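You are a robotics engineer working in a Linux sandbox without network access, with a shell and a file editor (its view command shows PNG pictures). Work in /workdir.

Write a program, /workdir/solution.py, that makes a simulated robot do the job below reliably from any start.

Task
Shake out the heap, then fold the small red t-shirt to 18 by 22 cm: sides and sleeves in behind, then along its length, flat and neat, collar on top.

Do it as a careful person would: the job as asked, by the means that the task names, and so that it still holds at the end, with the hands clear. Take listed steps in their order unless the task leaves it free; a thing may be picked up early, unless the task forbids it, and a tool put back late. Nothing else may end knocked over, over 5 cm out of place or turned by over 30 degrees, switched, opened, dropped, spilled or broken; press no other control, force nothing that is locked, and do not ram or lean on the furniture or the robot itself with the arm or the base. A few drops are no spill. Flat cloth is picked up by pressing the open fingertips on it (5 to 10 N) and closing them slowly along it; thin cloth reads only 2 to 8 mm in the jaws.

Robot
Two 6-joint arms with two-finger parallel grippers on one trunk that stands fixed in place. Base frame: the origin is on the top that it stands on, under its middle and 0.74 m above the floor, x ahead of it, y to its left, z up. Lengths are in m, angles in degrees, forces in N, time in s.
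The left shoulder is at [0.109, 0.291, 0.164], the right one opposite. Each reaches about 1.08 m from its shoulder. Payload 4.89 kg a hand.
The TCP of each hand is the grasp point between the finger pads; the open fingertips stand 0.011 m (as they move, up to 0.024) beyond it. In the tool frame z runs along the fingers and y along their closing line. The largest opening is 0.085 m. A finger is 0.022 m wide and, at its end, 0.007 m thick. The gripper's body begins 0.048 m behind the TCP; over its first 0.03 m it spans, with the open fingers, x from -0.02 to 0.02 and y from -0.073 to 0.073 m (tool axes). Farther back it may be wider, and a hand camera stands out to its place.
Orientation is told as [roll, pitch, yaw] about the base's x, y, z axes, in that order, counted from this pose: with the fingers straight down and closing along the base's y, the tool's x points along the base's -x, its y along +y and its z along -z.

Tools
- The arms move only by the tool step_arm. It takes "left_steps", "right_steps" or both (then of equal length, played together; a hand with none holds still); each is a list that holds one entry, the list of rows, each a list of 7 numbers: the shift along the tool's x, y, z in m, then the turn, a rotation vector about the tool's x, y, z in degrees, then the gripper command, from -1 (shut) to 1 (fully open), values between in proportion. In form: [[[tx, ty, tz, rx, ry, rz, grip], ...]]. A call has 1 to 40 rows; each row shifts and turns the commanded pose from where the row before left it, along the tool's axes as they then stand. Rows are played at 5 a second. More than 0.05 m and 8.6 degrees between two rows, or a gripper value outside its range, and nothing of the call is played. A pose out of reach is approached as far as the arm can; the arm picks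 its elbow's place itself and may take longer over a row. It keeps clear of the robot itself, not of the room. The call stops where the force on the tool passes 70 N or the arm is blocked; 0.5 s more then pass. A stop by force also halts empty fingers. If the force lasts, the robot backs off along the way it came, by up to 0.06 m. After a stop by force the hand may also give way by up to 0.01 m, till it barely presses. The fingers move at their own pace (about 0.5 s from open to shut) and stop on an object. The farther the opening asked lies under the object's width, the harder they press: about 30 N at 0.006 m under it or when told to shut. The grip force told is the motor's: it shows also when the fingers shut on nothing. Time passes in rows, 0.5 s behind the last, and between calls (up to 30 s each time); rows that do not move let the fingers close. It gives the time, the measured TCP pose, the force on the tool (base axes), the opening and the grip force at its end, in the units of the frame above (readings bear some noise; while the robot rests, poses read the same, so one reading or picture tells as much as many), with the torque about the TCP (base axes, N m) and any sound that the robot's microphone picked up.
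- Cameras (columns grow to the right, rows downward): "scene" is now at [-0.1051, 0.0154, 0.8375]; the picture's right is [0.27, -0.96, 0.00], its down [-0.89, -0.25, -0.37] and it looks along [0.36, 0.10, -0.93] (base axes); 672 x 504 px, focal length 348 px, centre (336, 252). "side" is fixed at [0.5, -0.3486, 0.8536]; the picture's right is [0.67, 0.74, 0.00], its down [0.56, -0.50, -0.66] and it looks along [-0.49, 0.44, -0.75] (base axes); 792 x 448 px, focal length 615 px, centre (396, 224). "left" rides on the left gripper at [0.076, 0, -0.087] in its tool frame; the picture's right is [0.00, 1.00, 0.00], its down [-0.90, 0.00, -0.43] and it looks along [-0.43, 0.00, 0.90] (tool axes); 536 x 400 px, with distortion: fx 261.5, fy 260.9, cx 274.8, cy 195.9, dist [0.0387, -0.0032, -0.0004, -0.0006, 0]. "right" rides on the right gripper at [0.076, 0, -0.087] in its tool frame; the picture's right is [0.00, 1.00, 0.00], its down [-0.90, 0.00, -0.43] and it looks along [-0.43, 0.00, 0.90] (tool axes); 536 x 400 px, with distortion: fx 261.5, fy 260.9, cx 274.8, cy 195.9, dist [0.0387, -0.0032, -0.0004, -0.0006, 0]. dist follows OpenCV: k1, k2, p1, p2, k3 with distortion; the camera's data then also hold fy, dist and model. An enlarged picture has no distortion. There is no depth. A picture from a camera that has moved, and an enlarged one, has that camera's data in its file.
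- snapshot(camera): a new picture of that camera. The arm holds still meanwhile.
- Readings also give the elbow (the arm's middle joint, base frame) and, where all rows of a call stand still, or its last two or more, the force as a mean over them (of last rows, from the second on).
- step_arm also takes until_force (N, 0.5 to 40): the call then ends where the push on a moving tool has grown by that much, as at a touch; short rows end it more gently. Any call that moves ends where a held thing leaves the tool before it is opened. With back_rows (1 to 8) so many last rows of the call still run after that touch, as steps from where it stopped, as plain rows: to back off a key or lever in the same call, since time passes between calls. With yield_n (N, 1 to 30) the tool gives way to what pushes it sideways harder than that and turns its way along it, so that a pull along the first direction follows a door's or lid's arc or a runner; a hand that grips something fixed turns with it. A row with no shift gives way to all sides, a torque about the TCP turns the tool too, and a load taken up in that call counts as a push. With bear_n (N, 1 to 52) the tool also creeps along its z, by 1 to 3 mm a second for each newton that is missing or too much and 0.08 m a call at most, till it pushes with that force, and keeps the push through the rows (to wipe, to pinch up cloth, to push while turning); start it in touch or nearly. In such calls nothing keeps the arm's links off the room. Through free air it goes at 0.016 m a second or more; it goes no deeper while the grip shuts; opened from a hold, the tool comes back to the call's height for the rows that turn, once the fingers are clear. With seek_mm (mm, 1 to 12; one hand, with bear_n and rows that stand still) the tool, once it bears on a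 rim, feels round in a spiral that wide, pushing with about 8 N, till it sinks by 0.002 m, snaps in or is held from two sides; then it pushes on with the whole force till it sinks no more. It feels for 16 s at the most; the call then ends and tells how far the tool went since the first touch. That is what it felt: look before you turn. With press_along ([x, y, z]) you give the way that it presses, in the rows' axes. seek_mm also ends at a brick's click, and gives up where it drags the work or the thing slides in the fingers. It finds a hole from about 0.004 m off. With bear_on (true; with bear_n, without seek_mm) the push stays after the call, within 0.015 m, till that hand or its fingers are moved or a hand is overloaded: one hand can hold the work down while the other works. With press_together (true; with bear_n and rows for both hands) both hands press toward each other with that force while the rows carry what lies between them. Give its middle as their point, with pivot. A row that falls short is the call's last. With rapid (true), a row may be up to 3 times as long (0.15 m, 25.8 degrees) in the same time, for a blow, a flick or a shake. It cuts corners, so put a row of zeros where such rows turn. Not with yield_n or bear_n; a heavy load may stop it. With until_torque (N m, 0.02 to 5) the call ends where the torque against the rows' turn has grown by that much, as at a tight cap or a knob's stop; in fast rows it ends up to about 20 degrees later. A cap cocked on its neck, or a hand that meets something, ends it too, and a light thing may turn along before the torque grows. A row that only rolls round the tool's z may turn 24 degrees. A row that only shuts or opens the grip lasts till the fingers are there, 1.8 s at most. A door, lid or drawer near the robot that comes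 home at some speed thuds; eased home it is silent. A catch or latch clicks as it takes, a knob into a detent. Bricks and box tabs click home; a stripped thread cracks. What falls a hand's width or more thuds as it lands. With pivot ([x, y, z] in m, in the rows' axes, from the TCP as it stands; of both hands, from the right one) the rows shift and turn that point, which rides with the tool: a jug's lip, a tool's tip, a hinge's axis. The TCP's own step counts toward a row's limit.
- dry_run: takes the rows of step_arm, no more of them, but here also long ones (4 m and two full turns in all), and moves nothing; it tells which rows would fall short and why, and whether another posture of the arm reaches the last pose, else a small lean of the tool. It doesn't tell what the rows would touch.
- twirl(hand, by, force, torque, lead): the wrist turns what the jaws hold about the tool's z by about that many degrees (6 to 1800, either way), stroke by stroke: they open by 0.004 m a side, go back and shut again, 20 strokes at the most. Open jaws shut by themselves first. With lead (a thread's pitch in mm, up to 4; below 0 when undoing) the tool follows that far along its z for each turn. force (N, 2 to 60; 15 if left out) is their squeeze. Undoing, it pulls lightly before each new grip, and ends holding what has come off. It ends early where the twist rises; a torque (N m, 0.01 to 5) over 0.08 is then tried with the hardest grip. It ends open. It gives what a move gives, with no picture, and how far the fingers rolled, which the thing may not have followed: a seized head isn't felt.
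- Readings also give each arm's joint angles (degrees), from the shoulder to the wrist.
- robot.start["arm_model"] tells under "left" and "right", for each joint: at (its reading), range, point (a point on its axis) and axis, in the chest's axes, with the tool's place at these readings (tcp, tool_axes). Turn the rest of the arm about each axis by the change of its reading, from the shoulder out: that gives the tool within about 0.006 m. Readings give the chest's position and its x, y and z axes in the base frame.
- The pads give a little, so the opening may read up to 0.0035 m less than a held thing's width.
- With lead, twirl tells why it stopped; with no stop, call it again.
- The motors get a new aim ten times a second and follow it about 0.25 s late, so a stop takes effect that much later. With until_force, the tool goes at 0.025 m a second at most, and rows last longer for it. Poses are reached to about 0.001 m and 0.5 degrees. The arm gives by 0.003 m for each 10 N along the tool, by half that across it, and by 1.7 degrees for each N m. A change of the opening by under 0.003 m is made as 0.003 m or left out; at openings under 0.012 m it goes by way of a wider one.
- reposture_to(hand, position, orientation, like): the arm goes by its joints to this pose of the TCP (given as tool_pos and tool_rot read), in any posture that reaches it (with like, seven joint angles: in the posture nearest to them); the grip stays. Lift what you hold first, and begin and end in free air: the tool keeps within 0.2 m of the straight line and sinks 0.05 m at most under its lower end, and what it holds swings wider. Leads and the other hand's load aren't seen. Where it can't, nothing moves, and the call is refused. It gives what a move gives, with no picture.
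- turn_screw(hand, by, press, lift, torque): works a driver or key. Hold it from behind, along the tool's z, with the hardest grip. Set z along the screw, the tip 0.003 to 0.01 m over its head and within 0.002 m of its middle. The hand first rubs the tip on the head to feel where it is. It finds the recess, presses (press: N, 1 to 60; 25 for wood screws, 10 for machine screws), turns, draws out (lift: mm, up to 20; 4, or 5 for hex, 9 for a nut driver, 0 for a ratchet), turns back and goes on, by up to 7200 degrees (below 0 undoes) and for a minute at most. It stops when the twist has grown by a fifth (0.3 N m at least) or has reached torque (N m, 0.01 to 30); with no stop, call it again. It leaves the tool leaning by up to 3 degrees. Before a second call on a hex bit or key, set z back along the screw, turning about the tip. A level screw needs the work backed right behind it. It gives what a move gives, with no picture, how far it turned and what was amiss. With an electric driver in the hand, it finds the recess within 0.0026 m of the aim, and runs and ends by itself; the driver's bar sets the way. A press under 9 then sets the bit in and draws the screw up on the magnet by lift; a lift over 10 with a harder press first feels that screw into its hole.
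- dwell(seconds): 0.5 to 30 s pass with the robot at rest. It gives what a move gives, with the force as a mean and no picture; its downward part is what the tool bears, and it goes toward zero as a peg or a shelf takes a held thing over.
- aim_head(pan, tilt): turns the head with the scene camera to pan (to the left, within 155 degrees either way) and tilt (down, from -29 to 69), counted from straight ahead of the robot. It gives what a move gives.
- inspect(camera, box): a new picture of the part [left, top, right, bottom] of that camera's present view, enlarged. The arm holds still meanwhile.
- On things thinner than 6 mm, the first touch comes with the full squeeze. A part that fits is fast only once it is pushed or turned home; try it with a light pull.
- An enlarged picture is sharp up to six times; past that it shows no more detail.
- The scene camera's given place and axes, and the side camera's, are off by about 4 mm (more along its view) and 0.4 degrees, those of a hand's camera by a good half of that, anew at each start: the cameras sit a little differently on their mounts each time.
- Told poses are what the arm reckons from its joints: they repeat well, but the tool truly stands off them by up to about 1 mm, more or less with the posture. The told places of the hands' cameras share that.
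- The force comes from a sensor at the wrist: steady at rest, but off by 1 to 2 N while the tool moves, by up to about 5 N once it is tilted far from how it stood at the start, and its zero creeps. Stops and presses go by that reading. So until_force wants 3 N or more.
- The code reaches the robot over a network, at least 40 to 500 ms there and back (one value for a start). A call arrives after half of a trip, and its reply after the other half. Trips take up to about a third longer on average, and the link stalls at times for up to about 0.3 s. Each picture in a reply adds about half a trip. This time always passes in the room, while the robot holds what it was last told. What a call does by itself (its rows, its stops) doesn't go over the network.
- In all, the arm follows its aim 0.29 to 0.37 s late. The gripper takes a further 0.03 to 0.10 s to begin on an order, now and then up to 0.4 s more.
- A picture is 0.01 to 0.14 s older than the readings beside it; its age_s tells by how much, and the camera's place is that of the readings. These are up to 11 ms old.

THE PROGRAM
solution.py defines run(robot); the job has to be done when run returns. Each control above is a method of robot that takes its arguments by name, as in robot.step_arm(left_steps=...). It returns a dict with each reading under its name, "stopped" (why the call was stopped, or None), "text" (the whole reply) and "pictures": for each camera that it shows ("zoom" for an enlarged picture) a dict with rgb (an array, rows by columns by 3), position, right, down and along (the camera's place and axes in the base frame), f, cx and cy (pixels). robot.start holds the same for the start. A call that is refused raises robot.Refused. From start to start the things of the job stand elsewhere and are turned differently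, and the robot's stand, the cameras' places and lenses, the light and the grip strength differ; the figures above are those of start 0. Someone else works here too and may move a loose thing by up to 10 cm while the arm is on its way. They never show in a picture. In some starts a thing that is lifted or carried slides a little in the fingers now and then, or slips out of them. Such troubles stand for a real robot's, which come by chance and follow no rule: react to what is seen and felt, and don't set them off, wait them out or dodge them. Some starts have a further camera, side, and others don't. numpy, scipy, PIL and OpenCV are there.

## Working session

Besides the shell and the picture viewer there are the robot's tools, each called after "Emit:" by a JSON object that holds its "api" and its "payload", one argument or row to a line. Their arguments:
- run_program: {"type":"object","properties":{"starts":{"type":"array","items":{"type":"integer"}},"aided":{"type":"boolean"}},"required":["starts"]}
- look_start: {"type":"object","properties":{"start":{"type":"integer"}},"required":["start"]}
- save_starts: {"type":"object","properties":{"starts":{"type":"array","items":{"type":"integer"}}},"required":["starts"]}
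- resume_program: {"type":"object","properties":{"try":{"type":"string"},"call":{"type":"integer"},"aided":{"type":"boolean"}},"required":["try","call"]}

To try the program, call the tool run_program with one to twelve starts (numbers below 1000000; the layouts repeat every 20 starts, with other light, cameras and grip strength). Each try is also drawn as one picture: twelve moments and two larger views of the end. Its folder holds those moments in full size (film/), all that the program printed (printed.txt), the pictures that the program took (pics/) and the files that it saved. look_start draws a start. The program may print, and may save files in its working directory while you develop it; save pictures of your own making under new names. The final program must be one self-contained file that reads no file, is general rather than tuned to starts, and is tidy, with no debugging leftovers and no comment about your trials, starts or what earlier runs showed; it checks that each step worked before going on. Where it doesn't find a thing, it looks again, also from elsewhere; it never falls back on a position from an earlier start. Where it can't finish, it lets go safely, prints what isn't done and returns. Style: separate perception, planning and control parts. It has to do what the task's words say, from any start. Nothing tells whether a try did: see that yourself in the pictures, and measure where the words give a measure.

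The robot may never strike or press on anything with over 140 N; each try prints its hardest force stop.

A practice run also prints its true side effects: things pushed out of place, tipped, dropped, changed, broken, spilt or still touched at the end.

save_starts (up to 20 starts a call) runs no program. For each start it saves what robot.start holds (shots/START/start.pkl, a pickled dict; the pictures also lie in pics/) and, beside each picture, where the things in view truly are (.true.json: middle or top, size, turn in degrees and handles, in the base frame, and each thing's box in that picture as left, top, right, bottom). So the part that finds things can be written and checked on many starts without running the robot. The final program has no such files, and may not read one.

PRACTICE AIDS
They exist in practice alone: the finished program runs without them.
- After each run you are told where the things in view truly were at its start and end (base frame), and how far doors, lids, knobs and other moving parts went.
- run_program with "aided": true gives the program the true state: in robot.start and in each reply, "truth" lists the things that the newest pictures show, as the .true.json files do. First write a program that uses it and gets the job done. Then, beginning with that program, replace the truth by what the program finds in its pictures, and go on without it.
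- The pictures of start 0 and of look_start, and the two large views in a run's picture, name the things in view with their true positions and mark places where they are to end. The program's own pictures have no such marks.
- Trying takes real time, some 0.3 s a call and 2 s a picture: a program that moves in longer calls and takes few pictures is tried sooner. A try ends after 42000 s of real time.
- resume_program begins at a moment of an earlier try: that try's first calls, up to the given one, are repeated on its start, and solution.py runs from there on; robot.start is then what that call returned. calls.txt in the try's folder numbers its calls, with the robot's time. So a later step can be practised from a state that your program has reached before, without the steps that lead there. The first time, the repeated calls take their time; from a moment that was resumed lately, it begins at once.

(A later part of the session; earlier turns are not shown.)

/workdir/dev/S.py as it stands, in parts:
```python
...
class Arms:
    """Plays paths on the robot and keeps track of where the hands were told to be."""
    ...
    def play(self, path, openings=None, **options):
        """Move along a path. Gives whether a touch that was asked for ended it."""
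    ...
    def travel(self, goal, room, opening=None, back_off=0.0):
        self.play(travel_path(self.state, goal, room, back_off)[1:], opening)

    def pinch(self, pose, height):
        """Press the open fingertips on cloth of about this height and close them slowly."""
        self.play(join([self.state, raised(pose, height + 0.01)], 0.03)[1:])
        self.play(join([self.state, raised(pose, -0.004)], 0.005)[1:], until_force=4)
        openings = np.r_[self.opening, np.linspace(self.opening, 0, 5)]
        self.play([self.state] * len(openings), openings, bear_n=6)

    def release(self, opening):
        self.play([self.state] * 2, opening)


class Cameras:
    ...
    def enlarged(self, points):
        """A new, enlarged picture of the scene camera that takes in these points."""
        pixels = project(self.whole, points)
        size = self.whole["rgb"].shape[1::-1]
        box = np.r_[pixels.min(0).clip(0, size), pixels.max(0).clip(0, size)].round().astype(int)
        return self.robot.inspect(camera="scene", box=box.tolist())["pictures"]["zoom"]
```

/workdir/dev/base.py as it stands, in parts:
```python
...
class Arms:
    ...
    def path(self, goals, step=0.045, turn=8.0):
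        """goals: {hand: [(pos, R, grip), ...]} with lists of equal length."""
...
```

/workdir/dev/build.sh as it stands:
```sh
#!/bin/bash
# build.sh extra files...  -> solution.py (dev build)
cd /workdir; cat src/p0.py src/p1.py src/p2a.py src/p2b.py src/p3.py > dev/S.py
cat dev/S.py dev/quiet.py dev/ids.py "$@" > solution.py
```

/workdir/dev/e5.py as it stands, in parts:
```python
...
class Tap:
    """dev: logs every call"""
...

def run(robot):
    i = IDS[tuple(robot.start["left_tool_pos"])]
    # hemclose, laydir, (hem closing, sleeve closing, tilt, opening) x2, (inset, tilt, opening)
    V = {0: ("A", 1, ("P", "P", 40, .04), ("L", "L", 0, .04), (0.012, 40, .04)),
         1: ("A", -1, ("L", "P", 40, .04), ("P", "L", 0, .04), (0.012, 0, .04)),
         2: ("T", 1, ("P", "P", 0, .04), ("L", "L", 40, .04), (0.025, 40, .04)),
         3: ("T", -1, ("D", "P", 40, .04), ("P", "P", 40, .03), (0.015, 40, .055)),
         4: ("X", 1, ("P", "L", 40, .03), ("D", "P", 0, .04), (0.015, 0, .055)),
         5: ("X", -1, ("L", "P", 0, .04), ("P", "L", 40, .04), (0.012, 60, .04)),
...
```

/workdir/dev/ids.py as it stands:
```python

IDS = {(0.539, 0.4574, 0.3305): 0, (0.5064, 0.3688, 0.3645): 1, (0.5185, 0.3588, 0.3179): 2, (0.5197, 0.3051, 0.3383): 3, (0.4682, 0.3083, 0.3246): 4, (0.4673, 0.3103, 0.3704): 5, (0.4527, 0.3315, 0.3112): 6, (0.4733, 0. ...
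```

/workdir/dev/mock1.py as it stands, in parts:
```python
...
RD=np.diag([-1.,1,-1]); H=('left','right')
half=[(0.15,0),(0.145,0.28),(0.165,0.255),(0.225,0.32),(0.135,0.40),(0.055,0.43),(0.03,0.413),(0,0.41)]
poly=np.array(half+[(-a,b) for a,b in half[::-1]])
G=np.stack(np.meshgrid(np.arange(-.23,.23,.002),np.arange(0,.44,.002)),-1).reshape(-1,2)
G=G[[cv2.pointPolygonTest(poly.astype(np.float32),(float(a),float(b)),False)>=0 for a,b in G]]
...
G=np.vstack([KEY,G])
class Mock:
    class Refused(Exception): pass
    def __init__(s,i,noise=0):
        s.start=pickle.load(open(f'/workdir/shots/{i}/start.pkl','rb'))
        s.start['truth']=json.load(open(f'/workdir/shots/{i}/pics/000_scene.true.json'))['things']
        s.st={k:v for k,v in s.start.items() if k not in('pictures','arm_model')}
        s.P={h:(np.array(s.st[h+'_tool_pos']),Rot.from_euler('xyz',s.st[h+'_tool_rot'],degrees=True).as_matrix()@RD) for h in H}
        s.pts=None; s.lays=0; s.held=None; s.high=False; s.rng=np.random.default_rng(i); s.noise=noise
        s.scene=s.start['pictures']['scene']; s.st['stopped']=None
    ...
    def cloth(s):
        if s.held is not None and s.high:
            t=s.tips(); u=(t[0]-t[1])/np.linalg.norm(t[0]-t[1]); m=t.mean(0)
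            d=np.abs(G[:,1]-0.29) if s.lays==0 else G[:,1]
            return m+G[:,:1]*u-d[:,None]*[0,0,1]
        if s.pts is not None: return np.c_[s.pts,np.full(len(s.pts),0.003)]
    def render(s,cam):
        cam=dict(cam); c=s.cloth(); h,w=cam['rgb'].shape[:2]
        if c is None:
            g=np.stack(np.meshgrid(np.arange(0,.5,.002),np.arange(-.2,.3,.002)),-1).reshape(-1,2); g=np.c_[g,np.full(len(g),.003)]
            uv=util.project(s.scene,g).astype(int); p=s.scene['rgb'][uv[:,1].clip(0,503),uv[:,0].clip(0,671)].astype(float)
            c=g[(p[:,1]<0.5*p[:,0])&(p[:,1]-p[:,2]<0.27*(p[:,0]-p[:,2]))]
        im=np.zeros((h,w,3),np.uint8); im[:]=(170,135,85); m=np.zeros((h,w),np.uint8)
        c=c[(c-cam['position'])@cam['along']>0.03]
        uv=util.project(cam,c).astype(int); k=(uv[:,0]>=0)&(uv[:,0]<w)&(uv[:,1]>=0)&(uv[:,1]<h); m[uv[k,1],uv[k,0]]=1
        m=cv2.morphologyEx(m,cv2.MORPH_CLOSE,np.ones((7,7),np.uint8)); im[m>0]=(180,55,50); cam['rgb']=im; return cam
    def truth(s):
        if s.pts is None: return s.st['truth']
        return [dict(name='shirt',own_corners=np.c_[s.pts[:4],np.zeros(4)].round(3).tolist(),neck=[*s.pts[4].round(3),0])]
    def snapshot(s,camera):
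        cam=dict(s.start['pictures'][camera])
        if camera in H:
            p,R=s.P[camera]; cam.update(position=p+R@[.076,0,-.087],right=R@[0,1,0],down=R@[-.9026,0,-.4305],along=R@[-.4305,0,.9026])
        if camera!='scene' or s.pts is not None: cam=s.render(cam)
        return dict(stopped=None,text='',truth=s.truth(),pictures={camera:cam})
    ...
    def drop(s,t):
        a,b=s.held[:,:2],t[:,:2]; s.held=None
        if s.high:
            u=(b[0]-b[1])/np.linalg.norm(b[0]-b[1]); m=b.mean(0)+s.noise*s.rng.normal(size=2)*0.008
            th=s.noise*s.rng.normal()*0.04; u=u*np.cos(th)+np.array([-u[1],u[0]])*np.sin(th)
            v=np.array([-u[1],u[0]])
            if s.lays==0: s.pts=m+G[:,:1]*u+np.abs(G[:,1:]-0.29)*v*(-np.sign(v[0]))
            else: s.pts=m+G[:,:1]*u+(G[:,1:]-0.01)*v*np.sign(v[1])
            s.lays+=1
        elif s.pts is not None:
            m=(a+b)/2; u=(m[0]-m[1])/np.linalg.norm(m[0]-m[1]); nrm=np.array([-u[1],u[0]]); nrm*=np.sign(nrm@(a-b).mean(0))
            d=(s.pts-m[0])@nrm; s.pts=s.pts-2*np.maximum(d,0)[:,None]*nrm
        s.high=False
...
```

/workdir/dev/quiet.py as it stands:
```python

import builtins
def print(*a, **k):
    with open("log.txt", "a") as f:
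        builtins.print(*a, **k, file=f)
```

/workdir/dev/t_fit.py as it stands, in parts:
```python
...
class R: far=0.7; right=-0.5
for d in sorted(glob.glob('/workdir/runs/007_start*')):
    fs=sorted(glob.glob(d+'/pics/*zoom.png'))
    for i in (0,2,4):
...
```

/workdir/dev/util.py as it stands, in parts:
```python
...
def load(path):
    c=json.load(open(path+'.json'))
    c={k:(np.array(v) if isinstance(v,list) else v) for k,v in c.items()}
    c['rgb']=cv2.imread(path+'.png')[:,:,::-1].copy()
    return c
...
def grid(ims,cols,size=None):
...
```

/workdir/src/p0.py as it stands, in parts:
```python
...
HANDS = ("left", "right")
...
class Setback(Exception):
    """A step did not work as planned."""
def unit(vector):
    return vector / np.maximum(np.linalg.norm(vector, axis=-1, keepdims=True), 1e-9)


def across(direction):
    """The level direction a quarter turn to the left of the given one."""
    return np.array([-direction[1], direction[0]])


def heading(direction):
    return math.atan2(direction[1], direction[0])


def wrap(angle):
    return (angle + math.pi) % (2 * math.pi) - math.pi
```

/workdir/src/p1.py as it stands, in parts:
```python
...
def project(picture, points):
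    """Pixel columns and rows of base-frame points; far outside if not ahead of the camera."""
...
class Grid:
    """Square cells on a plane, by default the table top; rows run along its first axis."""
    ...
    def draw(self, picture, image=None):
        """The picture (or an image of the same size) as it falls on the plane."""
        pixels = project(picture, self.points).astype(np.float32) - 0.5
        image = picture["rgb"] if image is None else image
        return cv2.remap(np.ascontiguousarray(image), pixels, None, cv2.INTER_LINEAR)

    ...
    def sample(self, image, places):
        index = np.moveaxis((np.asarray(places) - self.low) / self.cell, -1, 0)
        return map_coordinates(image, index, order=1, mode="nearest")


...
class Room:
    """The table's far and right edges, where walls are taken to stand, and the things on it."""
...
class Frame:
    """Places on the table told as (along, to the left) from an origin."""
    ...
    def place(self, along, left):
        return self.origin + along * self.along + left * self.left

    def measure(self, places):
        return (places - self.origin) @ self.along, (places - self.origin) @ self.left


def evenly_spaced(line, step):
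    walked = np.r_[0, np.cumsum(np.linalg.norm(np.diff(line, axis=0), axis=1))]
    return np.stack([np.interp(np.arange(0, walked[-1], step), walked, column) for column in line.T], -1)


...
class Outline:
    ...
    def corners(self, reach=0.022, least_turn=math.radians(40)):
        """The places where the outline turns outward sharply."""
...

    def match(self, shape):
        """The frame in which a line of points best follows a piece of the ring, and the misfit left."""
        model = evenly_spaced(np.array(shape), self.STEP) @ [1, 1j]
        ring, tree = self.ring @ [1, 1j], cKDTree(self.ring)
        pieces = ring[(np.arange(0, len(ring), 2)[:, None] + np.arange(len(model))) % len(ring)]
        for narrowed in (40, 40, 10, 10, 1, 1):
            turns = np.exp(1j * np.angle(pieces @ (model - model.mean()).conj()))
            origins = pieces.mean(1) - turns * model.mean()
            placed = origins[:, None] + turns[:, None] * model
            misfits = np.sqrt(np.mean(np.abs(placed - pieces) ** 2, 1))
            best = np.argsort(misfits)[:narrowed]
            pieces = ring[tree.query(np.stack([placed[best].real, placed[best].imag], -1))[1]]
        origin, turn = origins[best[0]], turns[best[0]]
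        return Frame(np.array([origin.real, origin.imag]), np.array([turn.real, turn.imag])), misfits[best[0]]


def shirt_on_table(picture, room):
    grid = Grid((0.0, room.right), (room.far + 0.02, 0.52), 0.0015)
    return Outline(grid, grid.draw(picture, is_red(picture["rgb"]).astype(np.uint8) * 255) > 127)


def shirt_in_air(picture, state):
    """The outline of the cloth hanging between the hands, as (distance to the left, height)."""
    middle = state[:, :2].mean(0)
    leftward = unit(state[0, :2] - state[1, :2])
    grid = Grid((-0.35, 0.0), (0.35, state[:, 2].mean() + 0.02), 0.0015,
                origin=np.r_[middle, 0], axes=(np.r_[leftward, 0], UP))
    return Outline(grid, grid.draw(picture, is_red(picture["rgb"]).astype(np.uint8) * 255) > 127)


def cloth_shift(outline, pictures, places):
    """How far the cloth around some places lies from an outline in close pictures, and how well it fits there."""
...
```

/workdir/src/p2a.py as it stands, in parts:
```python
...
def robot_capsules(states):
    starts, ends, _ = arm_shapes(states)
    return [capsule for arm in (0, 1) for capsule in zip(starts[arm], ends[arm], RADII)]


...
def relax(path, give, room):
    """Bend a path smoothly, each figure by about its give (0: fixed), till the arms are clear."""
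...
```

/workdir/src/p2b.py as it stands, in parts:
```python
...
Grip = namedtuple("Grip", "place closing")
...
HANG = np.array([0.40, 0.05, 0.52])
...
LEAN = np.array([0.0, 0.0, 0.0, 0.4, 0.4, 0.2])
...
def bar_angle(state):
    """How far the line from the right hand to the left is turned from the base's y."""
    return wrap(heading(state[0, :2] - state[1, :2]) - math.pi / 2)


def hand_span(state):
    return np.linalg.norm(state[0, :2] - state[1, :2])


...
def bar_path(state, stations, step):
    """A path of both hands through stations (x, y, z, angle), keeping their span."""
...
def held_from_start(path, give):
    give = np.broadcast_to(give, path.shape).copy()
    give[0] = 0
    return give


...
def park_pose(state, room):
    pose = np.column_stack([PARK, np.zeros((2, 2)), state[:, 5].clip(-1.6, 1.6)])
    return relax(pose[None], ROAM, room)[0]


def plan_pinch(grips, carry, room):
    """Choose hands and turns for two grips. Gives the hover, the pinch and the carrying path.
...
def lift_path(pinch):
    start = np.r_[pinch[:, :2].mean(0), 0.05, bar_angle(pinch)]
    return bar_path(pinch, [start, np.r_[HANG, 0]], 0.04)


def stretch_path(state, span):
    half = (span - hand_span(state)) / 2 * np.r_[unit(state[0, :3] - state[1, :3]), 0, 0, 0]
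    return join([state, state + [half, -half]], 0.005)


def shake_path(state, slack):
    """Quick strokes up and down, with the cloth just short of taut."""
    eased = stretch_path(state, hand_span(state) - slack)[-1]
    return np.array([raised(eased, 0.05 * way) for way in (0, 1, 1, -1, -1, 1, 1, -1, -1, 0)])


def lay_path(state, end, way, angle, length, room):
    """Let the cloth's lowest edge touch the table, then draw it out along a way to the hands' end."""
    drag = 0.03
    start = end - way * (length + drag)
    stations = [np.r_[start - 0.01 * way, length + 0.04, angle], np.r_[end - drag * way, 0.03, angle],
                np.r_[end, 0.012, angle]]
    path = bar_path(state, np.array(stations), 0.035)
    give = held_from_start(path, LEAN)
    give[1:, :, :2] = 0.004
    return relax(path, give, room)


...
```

View /workdir/dev/v.jpg

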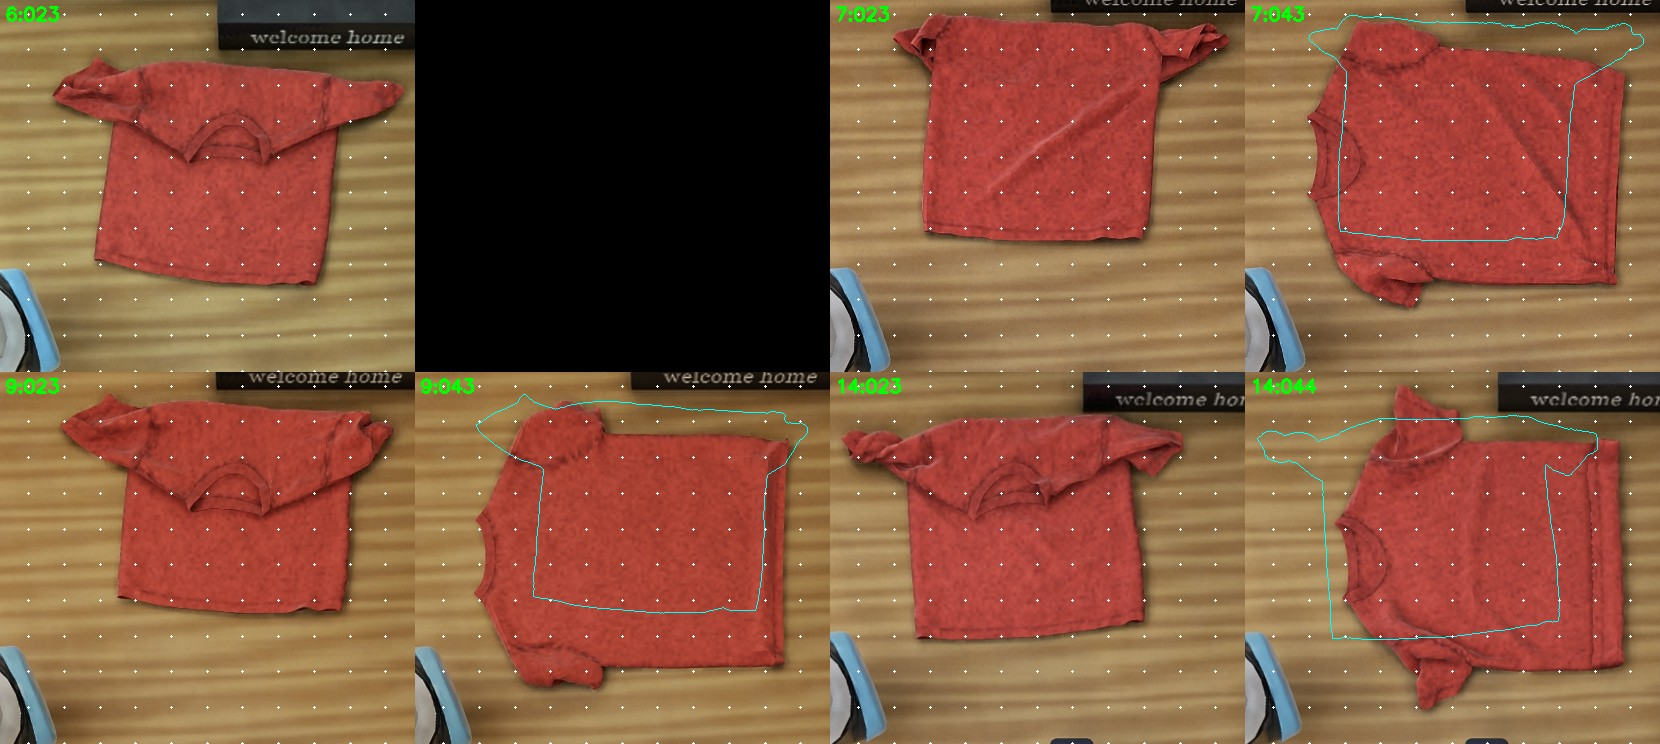

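```bash
cd /workdir; python3 - <<'E'
s=open('src/p1.py').read()
s=s.replace('''    def match(self, shape):
        """The frame in which a line of points best follows a piece of the ring, and the misfit left."""''','''    def match(self, shape, along):
        """The frame, turned about this way, in which a shape best follows the ring, and the misfit left."""''')
s=s.replace('''            best = np.argsort(misfits)[:narrowed]''','''            misfits += np.abs(turns - complex(*along)) > 0.8
            best = np.argsort(misfits)[:narrowed]''').replace("(40, 40, 10, 10, 1, 1)","(40, 40, 10, 10) + (1,) * 12")
open('src/p1.py','w').write(s)
E
dev/build.sh dev/e6.py
cat > dev/t_neck.py <<'E'
import sys,glob,time; sys.path.insert(0,'/workdir/dev')
import S, util, numpy as np, cv2
NECK=[(-0.036,-0.125),(0,-0.055),(-0.011,-0.03),(-0.013,0),(-0.011,0.03),(0,0.055),(-0.036,0.125)]
class R: far=0.7; right=-0.5
ims=[]
for d in sorted(glob.glob('/workdir/runs/007_start*')):
    fs=sorted(glob.glob(d+'/pics/*zoom.png'))
    if len(fs)<5: continue
    p=util.load(fs[4][:-4]); o=S.shirt_on_table(p,R)
    n,mn=o.match(NECK,np.array([0,1.]))
    g=S.Grid((-0.02,-0.14),(0.12,0.14),0.0006,origin=np.r_[n.origin,0.004],axes=(np.r_[-n.along,0],np.r_[-n.left,0]))
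    im=g.draw(p)[:,:,::-1].copy()
    for a,l in S.evenly_spaced(np.array(NECK),0.004): cv2.circle(im,(int((0.14-l)/0.0006),int((0.02-a)/0.0006)),1,(255,255,255),-1)
    for a in np.arange(0,0.1,0.01): cv2.circle(im,(int(0.14/0.0006),int((0.02+a)/0.0006)),1,(0,255,0),-1)
    cv2.putText(im,d[-7:]+' %.4f'%mn,(5,225),0,0.6,(0,255,0),2); ims.append(im)
cv2.imwrite('dev/v.jpg',util.grid(ims,3),[1,92])
E
python3 dev/t_neck.py
```

```text
(no output)
```

View /workdir/dev/v.jpg

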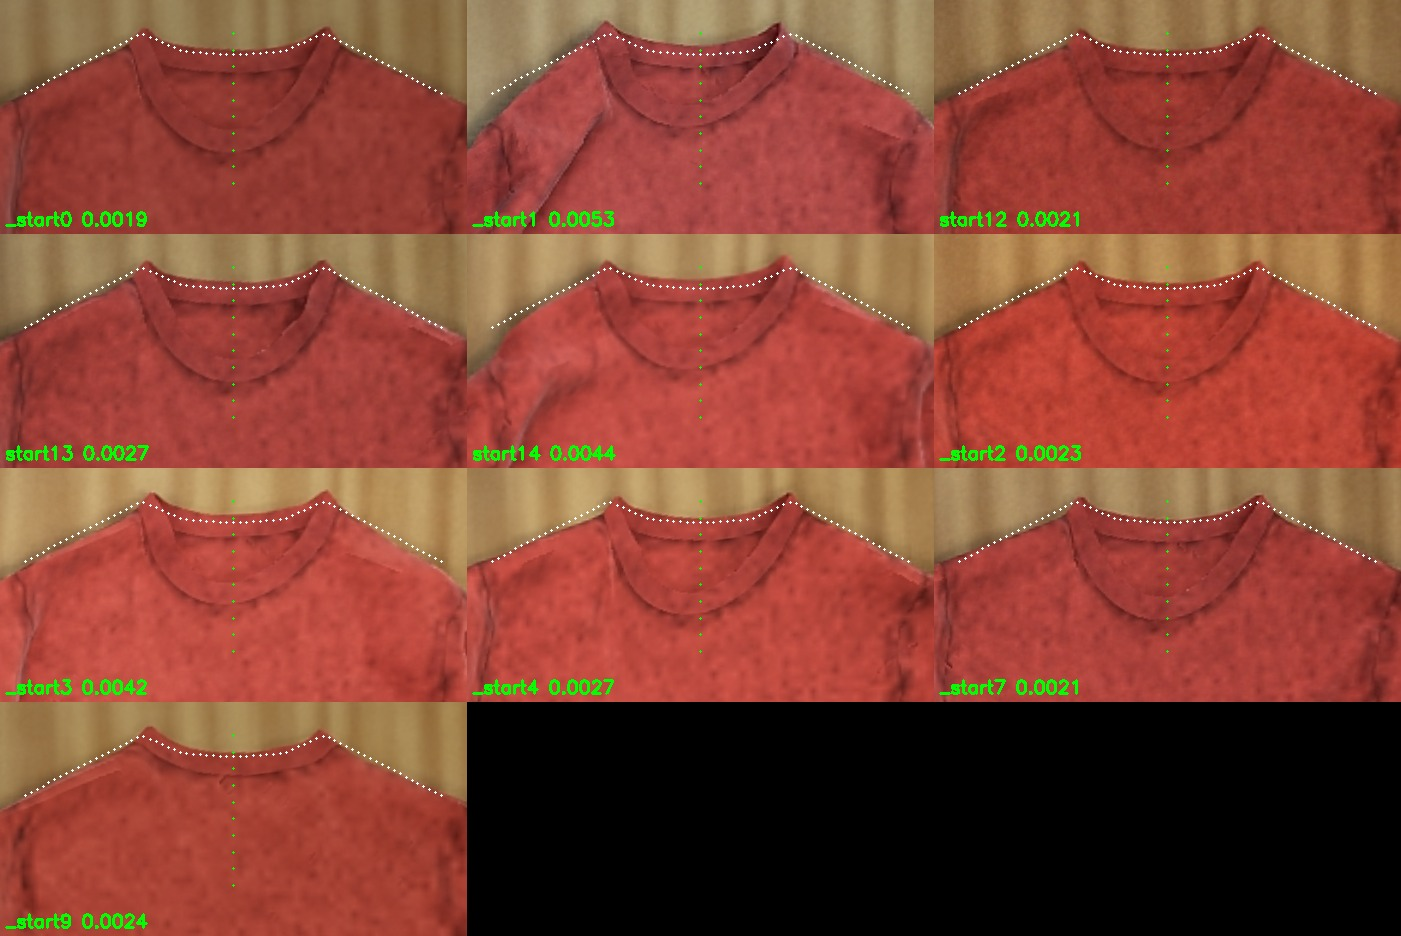

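```bash
cd /workdir; python3 - <<'E'
s=open('src/p1.py').read()
s=s.replace('''def shirt_in_air(''','''def front_seam(picture, neck):
    """How clearly the deep, dark seam of the front's collar shows below a neck."""
    grid = Grid((-0.11, -0.09), (0.0, 0.09), 0.001, origin=np.r_[neck.origin, 0.004],
                axes=(np.r_[neck.along, 0], np.r_[neck.left, 0]))
    light = np.log(grid.draw(picture)[..., 0].astype(np.float32) + 1)
    dark = (cv2.GaussianBlur(light, (0, 0), 4) - cv2.GaussianBlur(light, (0, 0), 1)).clip(-0.05, 0.05)
    across_neck = np.linspace(-0.8, 0.8, 50)
    arcs = [np.column_stack([-0.008 - depth * (1 - across_neck ** 2) ** 0.75 + skew * across_neck,
                             middle + half * across_neck])
            for depth, half, middle, skew in itertools.product(
                np.arange(0.044, 0.072, 0.002), (0.057, 0.06, 0.063, 0.066),
                np.arange(-0.009, 0.01, 0.003), (-0.004, 0, 0.004))]
    return grid.sample(dark, np.array(arcs)).mean(1).max()


def shirt_in_air(''')
open('src/p1.py','w').write(s)
E
dev/build.sh dev/e6.py
cat >> dev/t_neck.py <<'E'
for d in sorted(glob.glob('/workdir/runs/007_start*')):
    fs=sorted(glob.glob(d+'/pics/*zoom.png'))
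    if len(fs)<5: continue
    p=util.load(fs[4][:-4]); o=S.shirt_on_table(p,R)
    n,mn=o.match(NECK,np.array([0,1.]))
    print(d[-7:],'%.4f'%S.front_seam(p,n),[round(float(S.front_seam(p,S.Frame(n.place(-a,l),n.along))),4) for a,l in ((0.1,0),(0.18,0.03),(0.25,-0.03))])
E
python3 dev/t_neck.py
```

```text
_start0 0.0438 [0.0102, 0.009, 0.0103]
_start1 0.0417 [0.0095, 0.0082, 0.0114]
start12 0.0439 [0.0138, 0.0064, 0.01]
start13 0.0454 [0.0127, 0.0087, 0.0098]
start14 0.0424 [0.0116, 0.0094, 0.0113]
_start2 0.0437 [0.0109, 0.0083, 0.0113]
_start3 0.0390 [0.0114, 0.0071, 0.0074]
_start4 0.0404 [0.0123, 0.0088, 0.0119]
_start7 0.0460 [0.0121, 0.0071, 0.0109]
_start9 0.0102 [0.007, 0.0075, 0.007]
```

```bash
cd /workdir; python3 - <<'E'
s=open('src/p1.py').read()
s=s.replace('''def shirt_on_table(''','''HEM_SHAPE = [(0.18, 0.154), (0, 0.154), (0, -0.154), (0.18, -0.154)]
NECK_SHAPE = [(-0.036, -0.125), (0, -0.055), (-0.011, -0.03), (-0.013, 0),
              (-0.011, 0.03), (0, 0.055), (-0.036, 0.125)]


def shirt_on_table(''')
s=s.replace('''    def match(self''','''    def edge(self, frame, way, at):
        """How far the cloth reaches from a frame's origin in one way, on the line through a place."""
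        on_line = np.abs((self.ring - at) @ across(way)) < 0.006
        if not on_line.any():
            raise Setback("the shirt's edge is not where it should be")
        reach = (self.ring[on_line] - frame.origin) @ way
        return reach[reach > reach.max() - 0.012].mean()

    def match(self''')
open('src/p1.py','w').write(s)

s=open('src/p2b.py').read()
i=s.index("def lay_path(")
s=s[:i]+'''def tipped(pose, way, angle):
    """The hands leaning over toward a way, their fingertips staying in place."""
    turn = Rotation.from_rotvec(angle * np.r_[across(way), 0]) * Rotation.from_euler("xyz", pose[:, 3:])
    return np.column_stack([pose[:, :3], pose[:, 3:] + wrap(turn.as_euler("xyz") - pose[:, 3:])])


def lay_wish(state, start, end, angle, length, tilt=0.0):
    """Let the cloth's lowest edge touch the table at the start, then draw it out to the hands' end."""
    way = unit(end - start)
    slack = max(length - np.linalg.norm(end - start) / 1.08, 0)
    stations = [np.r_[start - 0.01 * way, length + 0.04, angle], np.r_[end - 0.03 * way, slack + 0.03, angle],
                np.r_[end, 0.012 + slack / 4, angle]]
    path = bar_path(state, np.array(stations), 0.035)
    shares = np.clip(1 + (np.arange(len(path)) - len(path) + 1) / 8, 0, 1)
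    return np.array([tipped(pose, way, tilt * share) for pose, share in zip(path, shares)])


def lay_path(wish, room):
    give = held_from_start(wish, LEAN)
    give[1:, :, :2] = 0.004
    return relax(wish, give, room)


def fold_path(pinch, line, inward, gathered, tilt, end_height, arch=0.85):
    """Arcs that carry both grips over a fold line, the hands tipping to point back at it.

    The pinch has gathered some cloth, so the flap is that much shorter than the way to the line.
    """
    reach = (line - pinch[:, :2]) @ inward
    flap = reach - gathered
    path = []
    for share in np.linspace(0, 1, math.ceil(max(math.pi * reach.max() / 0.03, 10)) + 1):
        pose = pinch.copy()
        pose[:, :2] += (gathered * min(1, 4 * share) + flap * (1 - math.cos(math.pi * share)))[:, None] * inward
        pose[:, 2] = arch * flap * math.sin(math.pi * share) + end_height * min(1, 4 * share)
        path.append(tipped(pose, inward, tilt * share))
    return np.array(path)

'''
open('src/p2b.py','w').write(s)
e=open('dev/e5.py').read()
open('dev/tap.py','w').write(e[:e.index("def run(robot)")])
E
cat > dev/e7.py <<'E'

def run(robot):
    i = IDS[tuple(robot.start["left_tool_pos"])]
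    # shoulder lateral, lay tilt, side (opening, tilt) x2, length (opening, tilt)
    V = {0: (0.09, 0, (.03, 40), (.04, 40), (.04, 40)),
         1: (0.105, 30, (.04, 40), (.03, 40), (.055, 0)),
         2: (0.12, 0, (.03, 20), (.03, 60), (.055, 40)),
         3: (0.133, 30, (.03, 60), (.03, 20), (.04, 0)),
         4: (0.105, 0, (.03, 40), (.03, 40), (.04, 20)),
         5: (0.09, 30, (.024, 40), (.024, 40), (.055, 20)),
         6: (0.12, 30, (.04, 20), (.04, 40), (.04, 60)),
         7: (0.133, 0, (.03, 0), (.04, 0), (.03, 40)),
         8: (0.12, 30, (.024, 60), (.03, 40), (.04, 40)),
         9: (0.12, 0, (.03, 40), (.024, 20), (.055, 40)),
         10: (0.105, 30, (.03, 40), (.04, 60), (.03, 0)),
         11: (0.105, 0, (.04, 60), (.03, 40), (.04, 40))}[i]
    print("variant", i, V)
    robot = Tap(robot)
    arms, cams = Arms(robot), Cameras(robot)
    room = Room(cams.whole, robot_capsules(arms.state))
    print("room", room.far, room.right)
    X, Y = np.eye(2)
    zoom = lambda: cams.enlarged([[x, y, 0] for x in (0.08, room.far) for y in (-0.27, 0.36)])

    def look(back=0.05):
        arms.travel(park_pose(arms.state, room), room, back_off=back)
        pic = zoom()
        return shirt_on_table(pic, room), pic

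    def take(outline, grips, carry, opening, height, use_shift=True):
        hover, pose, path = plan_pinch(grips, carry, room)
        print("pinch", pose[:, :2].round(4).tolist(), np.degrees(pose[:, 3:]).round().tolist())
        arms.travel(hover, room, opening)
        shift, fit = cloth_shift(outline, [cams.snapshot(h) for h in HANDS], pose[:, :2])
        print("shift", shift.round(4), round(float(fit), 3))
        move = np.r_[shift, 0, 0, 0, 0] * (use_shift and fit > 0.6)
        arms.pinch(pose + move, height)
        return path + move

    def shake_out(path, span):
        arms.play(path[:np.argmax(path[:, 0, 2]) + 1])
        if span:
            taut = arms.play(stretch_path(arms.state, span)[1:], until_force=3)
            print("span", hand_span(arms.state), taut)
        arms.play(shake_path(arms.state, 0.008 if span else 0), rapid=True)
        pic = cams.enlarged([[HANG[0], HANG[1] + s * 0.3, z] for s in (1, -1) for z in (0.0, 0.54)])
        o = shirt_in_air(pic, arms.state)
        length = arms.state[:, 2].mean() - o.ring[:, 1].min()
        print("hang length", length, "area", o.area)
        return length

    def with_lay(lay):
        def carry(p):
            up = lift_path(p)
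            return np.concatenate([up, lay(p, up[-1])[2::2]])
        return carry

    def fold(o, grips, line, inward, w, tilt, end, height):
        path = take(o, grips, lambda p: fold_path(p, line, inward, w / 2, math.radians(tilt), end), w, height)
        print("fold line", line.round(4), inward.round(3), "end", path[-1, :, :3].round(4).tolist(), np.degrees(path[-1, :, 3:]).round().tolist())
        cams.snapshot("scene")
        arms.play(path)
        for h in HANDS: cams.snapshot(h)
        cams.snapshot("scene")
        arms.release(0.03)
        return look()[0]

    try:
        arms.travel(park_pose(arms.state, room), room, 0.0)
        o, pic = look(0)
        a, b = max(itertools.combinations(o.corners(), 2), key=lambda p: np.linalg.norm(p[0].place - p[1].place))
        grips = [Grip(c.place - 0.015 * c.outward, heading(across(c.outward))) for c in (a, b)]
        length = min(0.33, max(0.27, shake_out(take(o, grips, lift_path, 0.04, 0.015, False), 0.54)))
        end = np.array([min(room.far - 0.13, 0.54), 0.04])
        arms.play(lay_path(lay_wish(arms.state, end - (length + 0.03) * X, end, 0, length), room)[1:])
        arms.release(0.04)

        o, pic = look()
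        hem, misfit = o.match(HEM_SHAPE, X)
        print("hem", hem.origin, hem.along, misfit)
        grips = []
        for side in (1, -1):
            lat = side * (o.edge(hem, side * hem.left, hem.place(0.025, 0)) - 0.012)
            lon = -o.edge(hem, -hem.along, hem.place(0, lat - side * 0.006))
            grips.append(Grip(hem.place(lon + 0.014, lat), heading(hem.along)))
        lay = lambda p, s: lay_wish(s, np.array([0.18, 0.04]), end, 0, 0.42)
        shake_out(take(o, grips, with_lay(lay), 0.04, 0.005), 0.36)
        arms.play(lay_path(lay(None, arms.state), room)[1:])
        arms.release(0.04)

        o, pic = look()
        neck, misfit = o.match(NECK_SHAPE, -X)
        seam = front_seam(pic, neck)
        print("neck", neck.origin, neck.along, misfit, "seam", seam)
        grips = [Grip(neck.place(o.edge(neck, neck.along, neck.place(0, lat)) - 0.012, lat), heading(neck.along)) for lat in (V[0], -V[0])]
        front = -neck.along if seam > 0.025 else neck.along
        x = min(room.far - 0.288, 0.372)
        def lay(p, s):
            angle = math.copysign(math.pi / 2, front @ [math.cos(bar_angle(p)), math.sin(bar_angle(p))])
            return lay_wish(s, np.array([x, -0.19]), np.array([x, 0.24]), angle, 0.395, math.radians(V[1]))
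        path = take(o, grips, with_lay(lay), 0.04, 0.01)
        held = path[0]
        shake_out(path, 0)
        arms.play(lay_path(lay(held, arms.state), room)[1:])
        cams.snapshot("scene")
        arms.release(0.03)

        o, pic = look()
        hem, mh = o.match(HEM_SHAPE, Y)
        neck, mn = o.match(NECK_SHAPE, Y)
        print("hem", hem.origin, hem.along, mh, "neck", neck.origin, neck.along, mn, "seam", front_seam(pic, neck), "area", o.area)
        body = Frame(hem.origin, unit(neck.origin - hem.origin)) if mn < 0.008 and abs(hem.measure(neck.origin)[1]) < 0.03 else hem
        for side, (w, tilt) in zip((1, -1), V[2:4]):
            out = side * body.left
            lon, lat = body.measure(o.inside); lat = lat * side
            tip = np.argmax(np.where(lon > 0.2, lat, -1))
            band = (np.abs(lon - lon[tip]) < 0.04) & (lat > lat[tip] - 0.028)
            g1 = Grip(body.place(lon[band].mean(), side * (lat[tip] - 0.013)), heading(out))
            edge = o.edge(body, out, body.place(0.025, 0))
            low = -o.edge(body, -body.along, body.place(0, side * (edge - 0.025)))
            g2 = Grip(body.place(low + 0.016, side * (edge - w / 2 + 0.009)), heading(out))
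            print("side", side, "edge", edge, "sleeve", lon[tip], lat[tip], lon[band].mean())
            o = fold(o, [g1, g2], body.place(0, side * 0.09), -out, w, tilt, 0.014, 0.005)
            print("edges", [round(o.edge(body, out, body.place(a, 0)), 4) for a in (0.02, 0.1, 0.2, 0.3, 0.37)], [round(o.edge(body, -out, body.place(a, 0)), 4) for a in (0.02, 0.1, 0.2)])
        w, tilt = V[4]
        grips = []
        for side in (1, -1):
            lat = side * (o.edge(body, side * body.left, body.place(0.37, 0)) - 0.018)
            grips.append(Grip(body.place(o.edge(body, body.along, body.place(0, lat)) - w / 2 + 0.01, lat), heading(body.along)))
        lon = body.measure(o.ring)[0]
        print("length", lon.min(), lon.max())
        o = fold(o, grips, body.place(0.215, 0), -body.along, w, tilt, 0.022, 0.01)
        print("final", cv2.minAreaRect(o.ring.astype(np.float32)), o.area)
    except Setback as e:
        print("SETBACK", e)
        cams.snapshot("scene")
E
python3 - <<'E'
s=open('/workdir/dev/mock1.py').read()
s=s.replace("half=[(0.15,0),(0.145,0.28),(0.165,0.255),(0.225,0.32),(0.135,0.40),(0.055,0.43),(0.03,0.413),(0,0.41)]","half=[(0.154,0),(0.15,0.28),(0.165,0.255),(0.215,0.31),(0.135,0.388),(0.055,0.43),(0.03,0.418),(0,0.416)]")
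s=s.replace("d=np.abs(G[:,1]-0.29) if s.lays==0 else G[:,1]","d=np.abs(G[:,1]-0.29) if s.lays==0 else G[:,1] if s.lays==1 else 0.4-G[:,1]")
s=s.replace("else: s.pts=m+G[:,:1]*u+(G[:,1:]-0.01)*v*np.sign(v[1])","""elif s.lays==1: s.pts=m+G[:,:1]*u+np.maximum(G[:,1:]-0.11,0)*v*(-np.sign(v[0]))
            else: s.pts=m+G[:,:1]*u+(G[:,1:]-0.39)*v*np.sign(v[1])""")
s=s.replace("m=(a+b)/2; u=","a=a+0.015*(b-a)/np.linalg.norm(b-a,axis=1)[:,None]; m=(a+b)/2; u=")
s=s.replace("im[m>0]=(180,55,50); cam","""im[m>0]=(180,55,50)
        if s.pts is not None and s.lays==2 and s.face:
            q=np.abs(G[:,1]-(0.422-0.06*np.maximum(1-(G[:,0]/0.062)**2,0)**0.75))<0.002; q&=np.abs(G[:,0])<0.06
            for a,b in util.project(cam,np.c_[s.pts[q],np.full(q.sum(),.003)]).astype(int): cv2.circle(im,(int(a),int(b)),1,(130,40,35),-1)
        cam""")
s=s.replace("s.pts=None; s.lays=0;","s.pts=None; s.face=FACE; s.lays=0;").replace("class Mock:","import os; FACE=int(os.environ.get('FACE',0))\nclass Mock:")
open('/workdir/dev/mock1.py','w').write(s)
E
dev/build.sh dev/tap.py dev/e7.py; cd /tmp; rm -f log.txt; time python3 /workdir/dev/mock1.py 0; grep -v "^   \|^#" log.txt | cut -c1-250
```

```text
== mock 0 clock 109.8
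variant 0 (0.09, 0, (0.03, 40), (0.04, 40), (0.04, 40))
room 0.6320000000000008 -0.5319999999999998
pinch [[0.1299, 0.1571], [0.2439, -0.0298]] [[0.0, 0.0, -60.0], [0.0, 0.0, 88.0]]
shift [0. 0.] 0.974
span 0.45251820616653676 True
hang length 0.29109854843421984 area 0.091458
hem [0.21258333 0.03287654] [0.99980791 0.01959976] 0.0021558338250359005
pinch [[0.2231, 0.1728], [0.2294, -0.1064]] [[0.0, 0.0, -89.0], [0.0, -2.0, -89.0]]
shift [0.001 0.   ] 0.969
span 0.28817834906771184 True
hang length 0.4284278371293878 area 0.1308735
neck [0.18356112 0.03100531] [-0.99985599 -0.01697056] 0.0007426552101785774 seam 0.0
pinch [[0.2124, 0.1215], [0.2148, -0.0585]] [[0.0, 0.0, 91.0], [0.0, 0.0, 91.0]]
shift [0.001 0.   ] 0.983
hang length 0.40167703807503397 area 0.12848625
hem [ 0.3434631  -0.14177091] [0.02494687 0.99968878] 0.0022840612549556404 neck [0.35273011 0.28569655] [0.02238962 0.99974932] 0.0007009961755962235 seam 0.0 area 0.1319085
side 1 edge 0.15203012793138798 sleeve 0.31177596886068165 0.21076997223573787 0.30882021934149956
pinch [[0.1524, 0.1713], [0.1978, -0.1226]] [[0.0, -0.0, 89.0], [0.0, 4.0, 89.0]]
shift [0. 0.] 0.971
fold line [ 0.2535 -0.1398] [ 1.    -0.022] end [[0.3529, 0.1669, 0.014], [0.2949, -0.1247, 0.014]] [[40.0, -0.0, 89.0], [40.0, 0.0, 89.0]]
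edges [np.float64(0.09), np.float64(0.0897), np.float64(0.0896), np.float64(0.0894), np.float64(0.09)] [np.float64(0.1511), np.float64(0.1514), np.float64(0.1501)]
side -1 edge 0.15105199993164048 sleeve 0.30747965905312397 0.21392290705709593 0.3078126356683875
SETBACK the hands cannot reach the places to pinch
real	0m3.038s
user	0m3.342s
sys	0m0.166s
```

```bash
cd /workdir; sed -i 's/x = min(room.far - 0.288, 0.372)/x = min(room.far - 0.30, 0.365)/' dev/e7.py
python3 - <<'E'
s=open('/workdir/dev/e7.py').read()
s=s.replace('''            edge = o.edge(body, out''','''            g1 = Grip(g1.place - max(g1.place[0] - room.far + 0.084, 0) * out, g1.closing)
            edge = o.edge(body, out''')
open('/workdir/dev/e7.py','w').write(s)
E
dev/build.sh dev/tap.py dev/e7.py; cd /tmp; for F in 0 1; do rm -f log.txt; FACE=$F python3 /workdir/dev/mock1.py 0 1 2 3 4 5 6 7 8 9 10 11; grep  "variant\|SETBACK\|final\|!!" log.txt | cut -c1-200; done
```

```text
== mock 0 clock 146.0
== mock 1 clock 80.2
== mock 2 clock 147.4
== mock 3 clock 145.8
== mock 4 clock 144.8
!! tight [ 0.189  0.012  0.551 -0.494] {'left': array([0.456, 0.247, 0.035]), 'right': array([0.273, 0.249, 0.035])}
== mock 5 clock 107.2
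== mock 6 clock 77.4
== mock 7 clock 141.6
== mock 8 clock 108.2
!! tight [ 0.146  0.013  0.514 -0.466] {'left': array([0.43 , 0.257, 0.114]), 'right': array([0.291, 0.246, 0.112])}
!! tight [ 0.152  0.008  0.48  -0.465] {'left': array([0.436, 0.255, 0.045]), 'right': array([0.288, 0.254, 0.043])}
!! tight [ 0.053  0.008  0.543 -0.491] {'left': array([ 0.432, -0.111,  0.041]), 'right': array([ 0.29 , -0.104,  0.043])}
!! tight [ 0.052  0.012  0.54  -0.483] {'left': array([0.45 , 0.41 , 0.245]), 'right': array([ 0.45 , -0.3  ,  0.245])}
== mock 9 clock 142.4
!! tight [ 0.098  0.013  0.568 -0.455] {'left': array([ 0.301, -0.119,  0.045]), 'right': array([ 0.454, -0.105,  0.046])}
== mock 10 clock 143.8
== mock 11 clock 110.8
variant 0 (0.09, 0, (0.03, 40), (0.04, 40), (0.04, 40))
final ((0.33563464879989624, -0.03361104428768158), (0.2184363752603531, 0.18052995204925537), 88.45903778076172) 0.039618
variant 1 (0.105, 30, (0.04, 40), (0.03, 40), (0.055, 0))
SETBACK no clear path for the arms
variant 2 (0.12, 0, (0.03, 20), (0.03, 60), (0.055, 40))
final ((0.364632248878479, -0.033023715019226074), (0.1788913756608963, 0.2214614599943161), 0.4802848696708679) 0.039699
variant 3 (0.133, 30, (0.03, 60), (0.03, 20), (0.04, 0))
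final ((0.34012141823768616, -0.042923472821712494), (0.21862775087356567, 0.17991067469120026), 88.14293670654297) 0.03925575
variant 4 (0.105, 0, (0.03, 40), (0.03, 40), (0.04, 20))
final ((0.33939868211746216, -0.039137519896030426), (0.21891462802886963, 0.17947518825531006), 86.35379028320312) 0.0392445
variant 5 (0.09, 30, (0.024, 40), (0.024, 40), (0.055, 20))
SETBACK the hands cannot reach the places to pinch
variant 6 (0.12, 30, (0.04, 20), (0.04, 40), (0.04, 60))
SETBACK no clear path for the arms
variant 7 (0.133, 0, (0.03, 0), (0.04, 0), (0.03, 40))
final ((0.36039990186691284, -0.03201320767402649), (0.21610979735851288, 0.18255513906478882), 88.55301666259766) 0.039323250000000004
variant 8 (0.12, 30, (0.024, 60), (0.03, 40), (0.04, 40))
SETBACK the hands cannot reach the places to pinch
variant 9 (0.12, 0, (0.03, 40), (0.024, 20), (0.055, 40))
final ((0.3629423975944519, -0.0377858504652977), (0.22297467291355133, 0.17738746106624603), 89.65862274169922) 0.03951
variant 10 (0.105, 30, (0.03, 40), (0.04, 60), (0.03, 0))
final ((0.3768194317817688, -0.035754308104515076), (0.18162758648395538, 0.21693196892738342), 1.513575553894043) 0.03943125
variant 11 (0.105, 0, (0.04, 60), (0.03, 40), (0.04, 40))
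SETBACK the hands cannot reach the places to pinch
== mock 0 clock 142.8
== mock 1 clock 106.8
== mock 2 clock 110.8
== mock 3 clock 143.4
== mock 4 clock 141.0
== mock 5 clock 110.8
== mock 6 clock 80.6
== mock 7 clock 145.4
== mock 8 clock 81.4
== mock 9 clock 145.8
== mock 10 clock 146.8
== mock 11 clock 106.2
variant 0 (0.09, 0, (0.03, 40), (0.04, 40), (0.04, 40))
final ((0.3342462480068207, -0.03443886339664459), (0.21749725937843323, 0.1816042810678482), 88.63653564453125) 0.039519
variant 1 (0.105, 30, (0.04, 40), (0.03, 40), (0.055, 0))
SETBACK the hands cannot reach the places to pinch
variant 2 (0.12, 0, (0.03, 20), (0.03, 60), (0.055, 40))
SETBACK the hands cannot reach the places to pinch
variant 3 (0.133, 30, (0.03, 60), (0.03, 20), (0.04, 0))
final ((0.33460143208503723, -0.0412178635597229), (0.2187228947877884, 0.1817035973072052), 86.99916076660156) 0.039656250000000004
variant 4 (0.105, 0, (0.03, 40), (0.03, 40), (0.04, 20))
final ((0.33995765447616577, -0.0393303781747818), (0.21867889165878296, 0.180231511592865), 86.42564392089844) 0.03928725
variant 5 (0.09, 30, (0.024, 40), (0.024, 40), (0.055, 20))
SETBACK the hands cannot reach the places to pinch
variant 6 (0.12, 30, (0.04, 20), (0.04, 40), (0.04, 60))
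SETBACK no clear path for the arms
variant 7 (0.133, 0, (0.03, 0), (0.04, 0), (0.03, 40))
final ((0.36234578490257263, -0.03223244845867157), (0.2164621651172638, 0.18259508907794952), 89.2163314819336) 0.03942225
variant 8 (0.12, 30, (0.024, 60), (0.03, 40), (0.04, 40))
SETBACK no clear path for the arms
variant 9 (0.12, 0, (0.03, 40), (0.024, 20), (0.055, 40))
final ((0.363126277923584, -0.03795056790113449), (0.22248688340187073, 0.17735271155834198), 89.4547348022461) 0.03940425
variant 10 (0.105, 30, (0.03, 40), (0.04, 60), (0.03, 0))
final ((0.3877735137939453, -0.03786107897758484), (0.18115943670272827, 0.21593967080116272), 2.1204893589019775) 0.03924225
variant 11 (0.105, 0, (0.04, 60), (0.03, 40), (0.04, 40))
SETBACK the hands cannot reach the places to pinch
```

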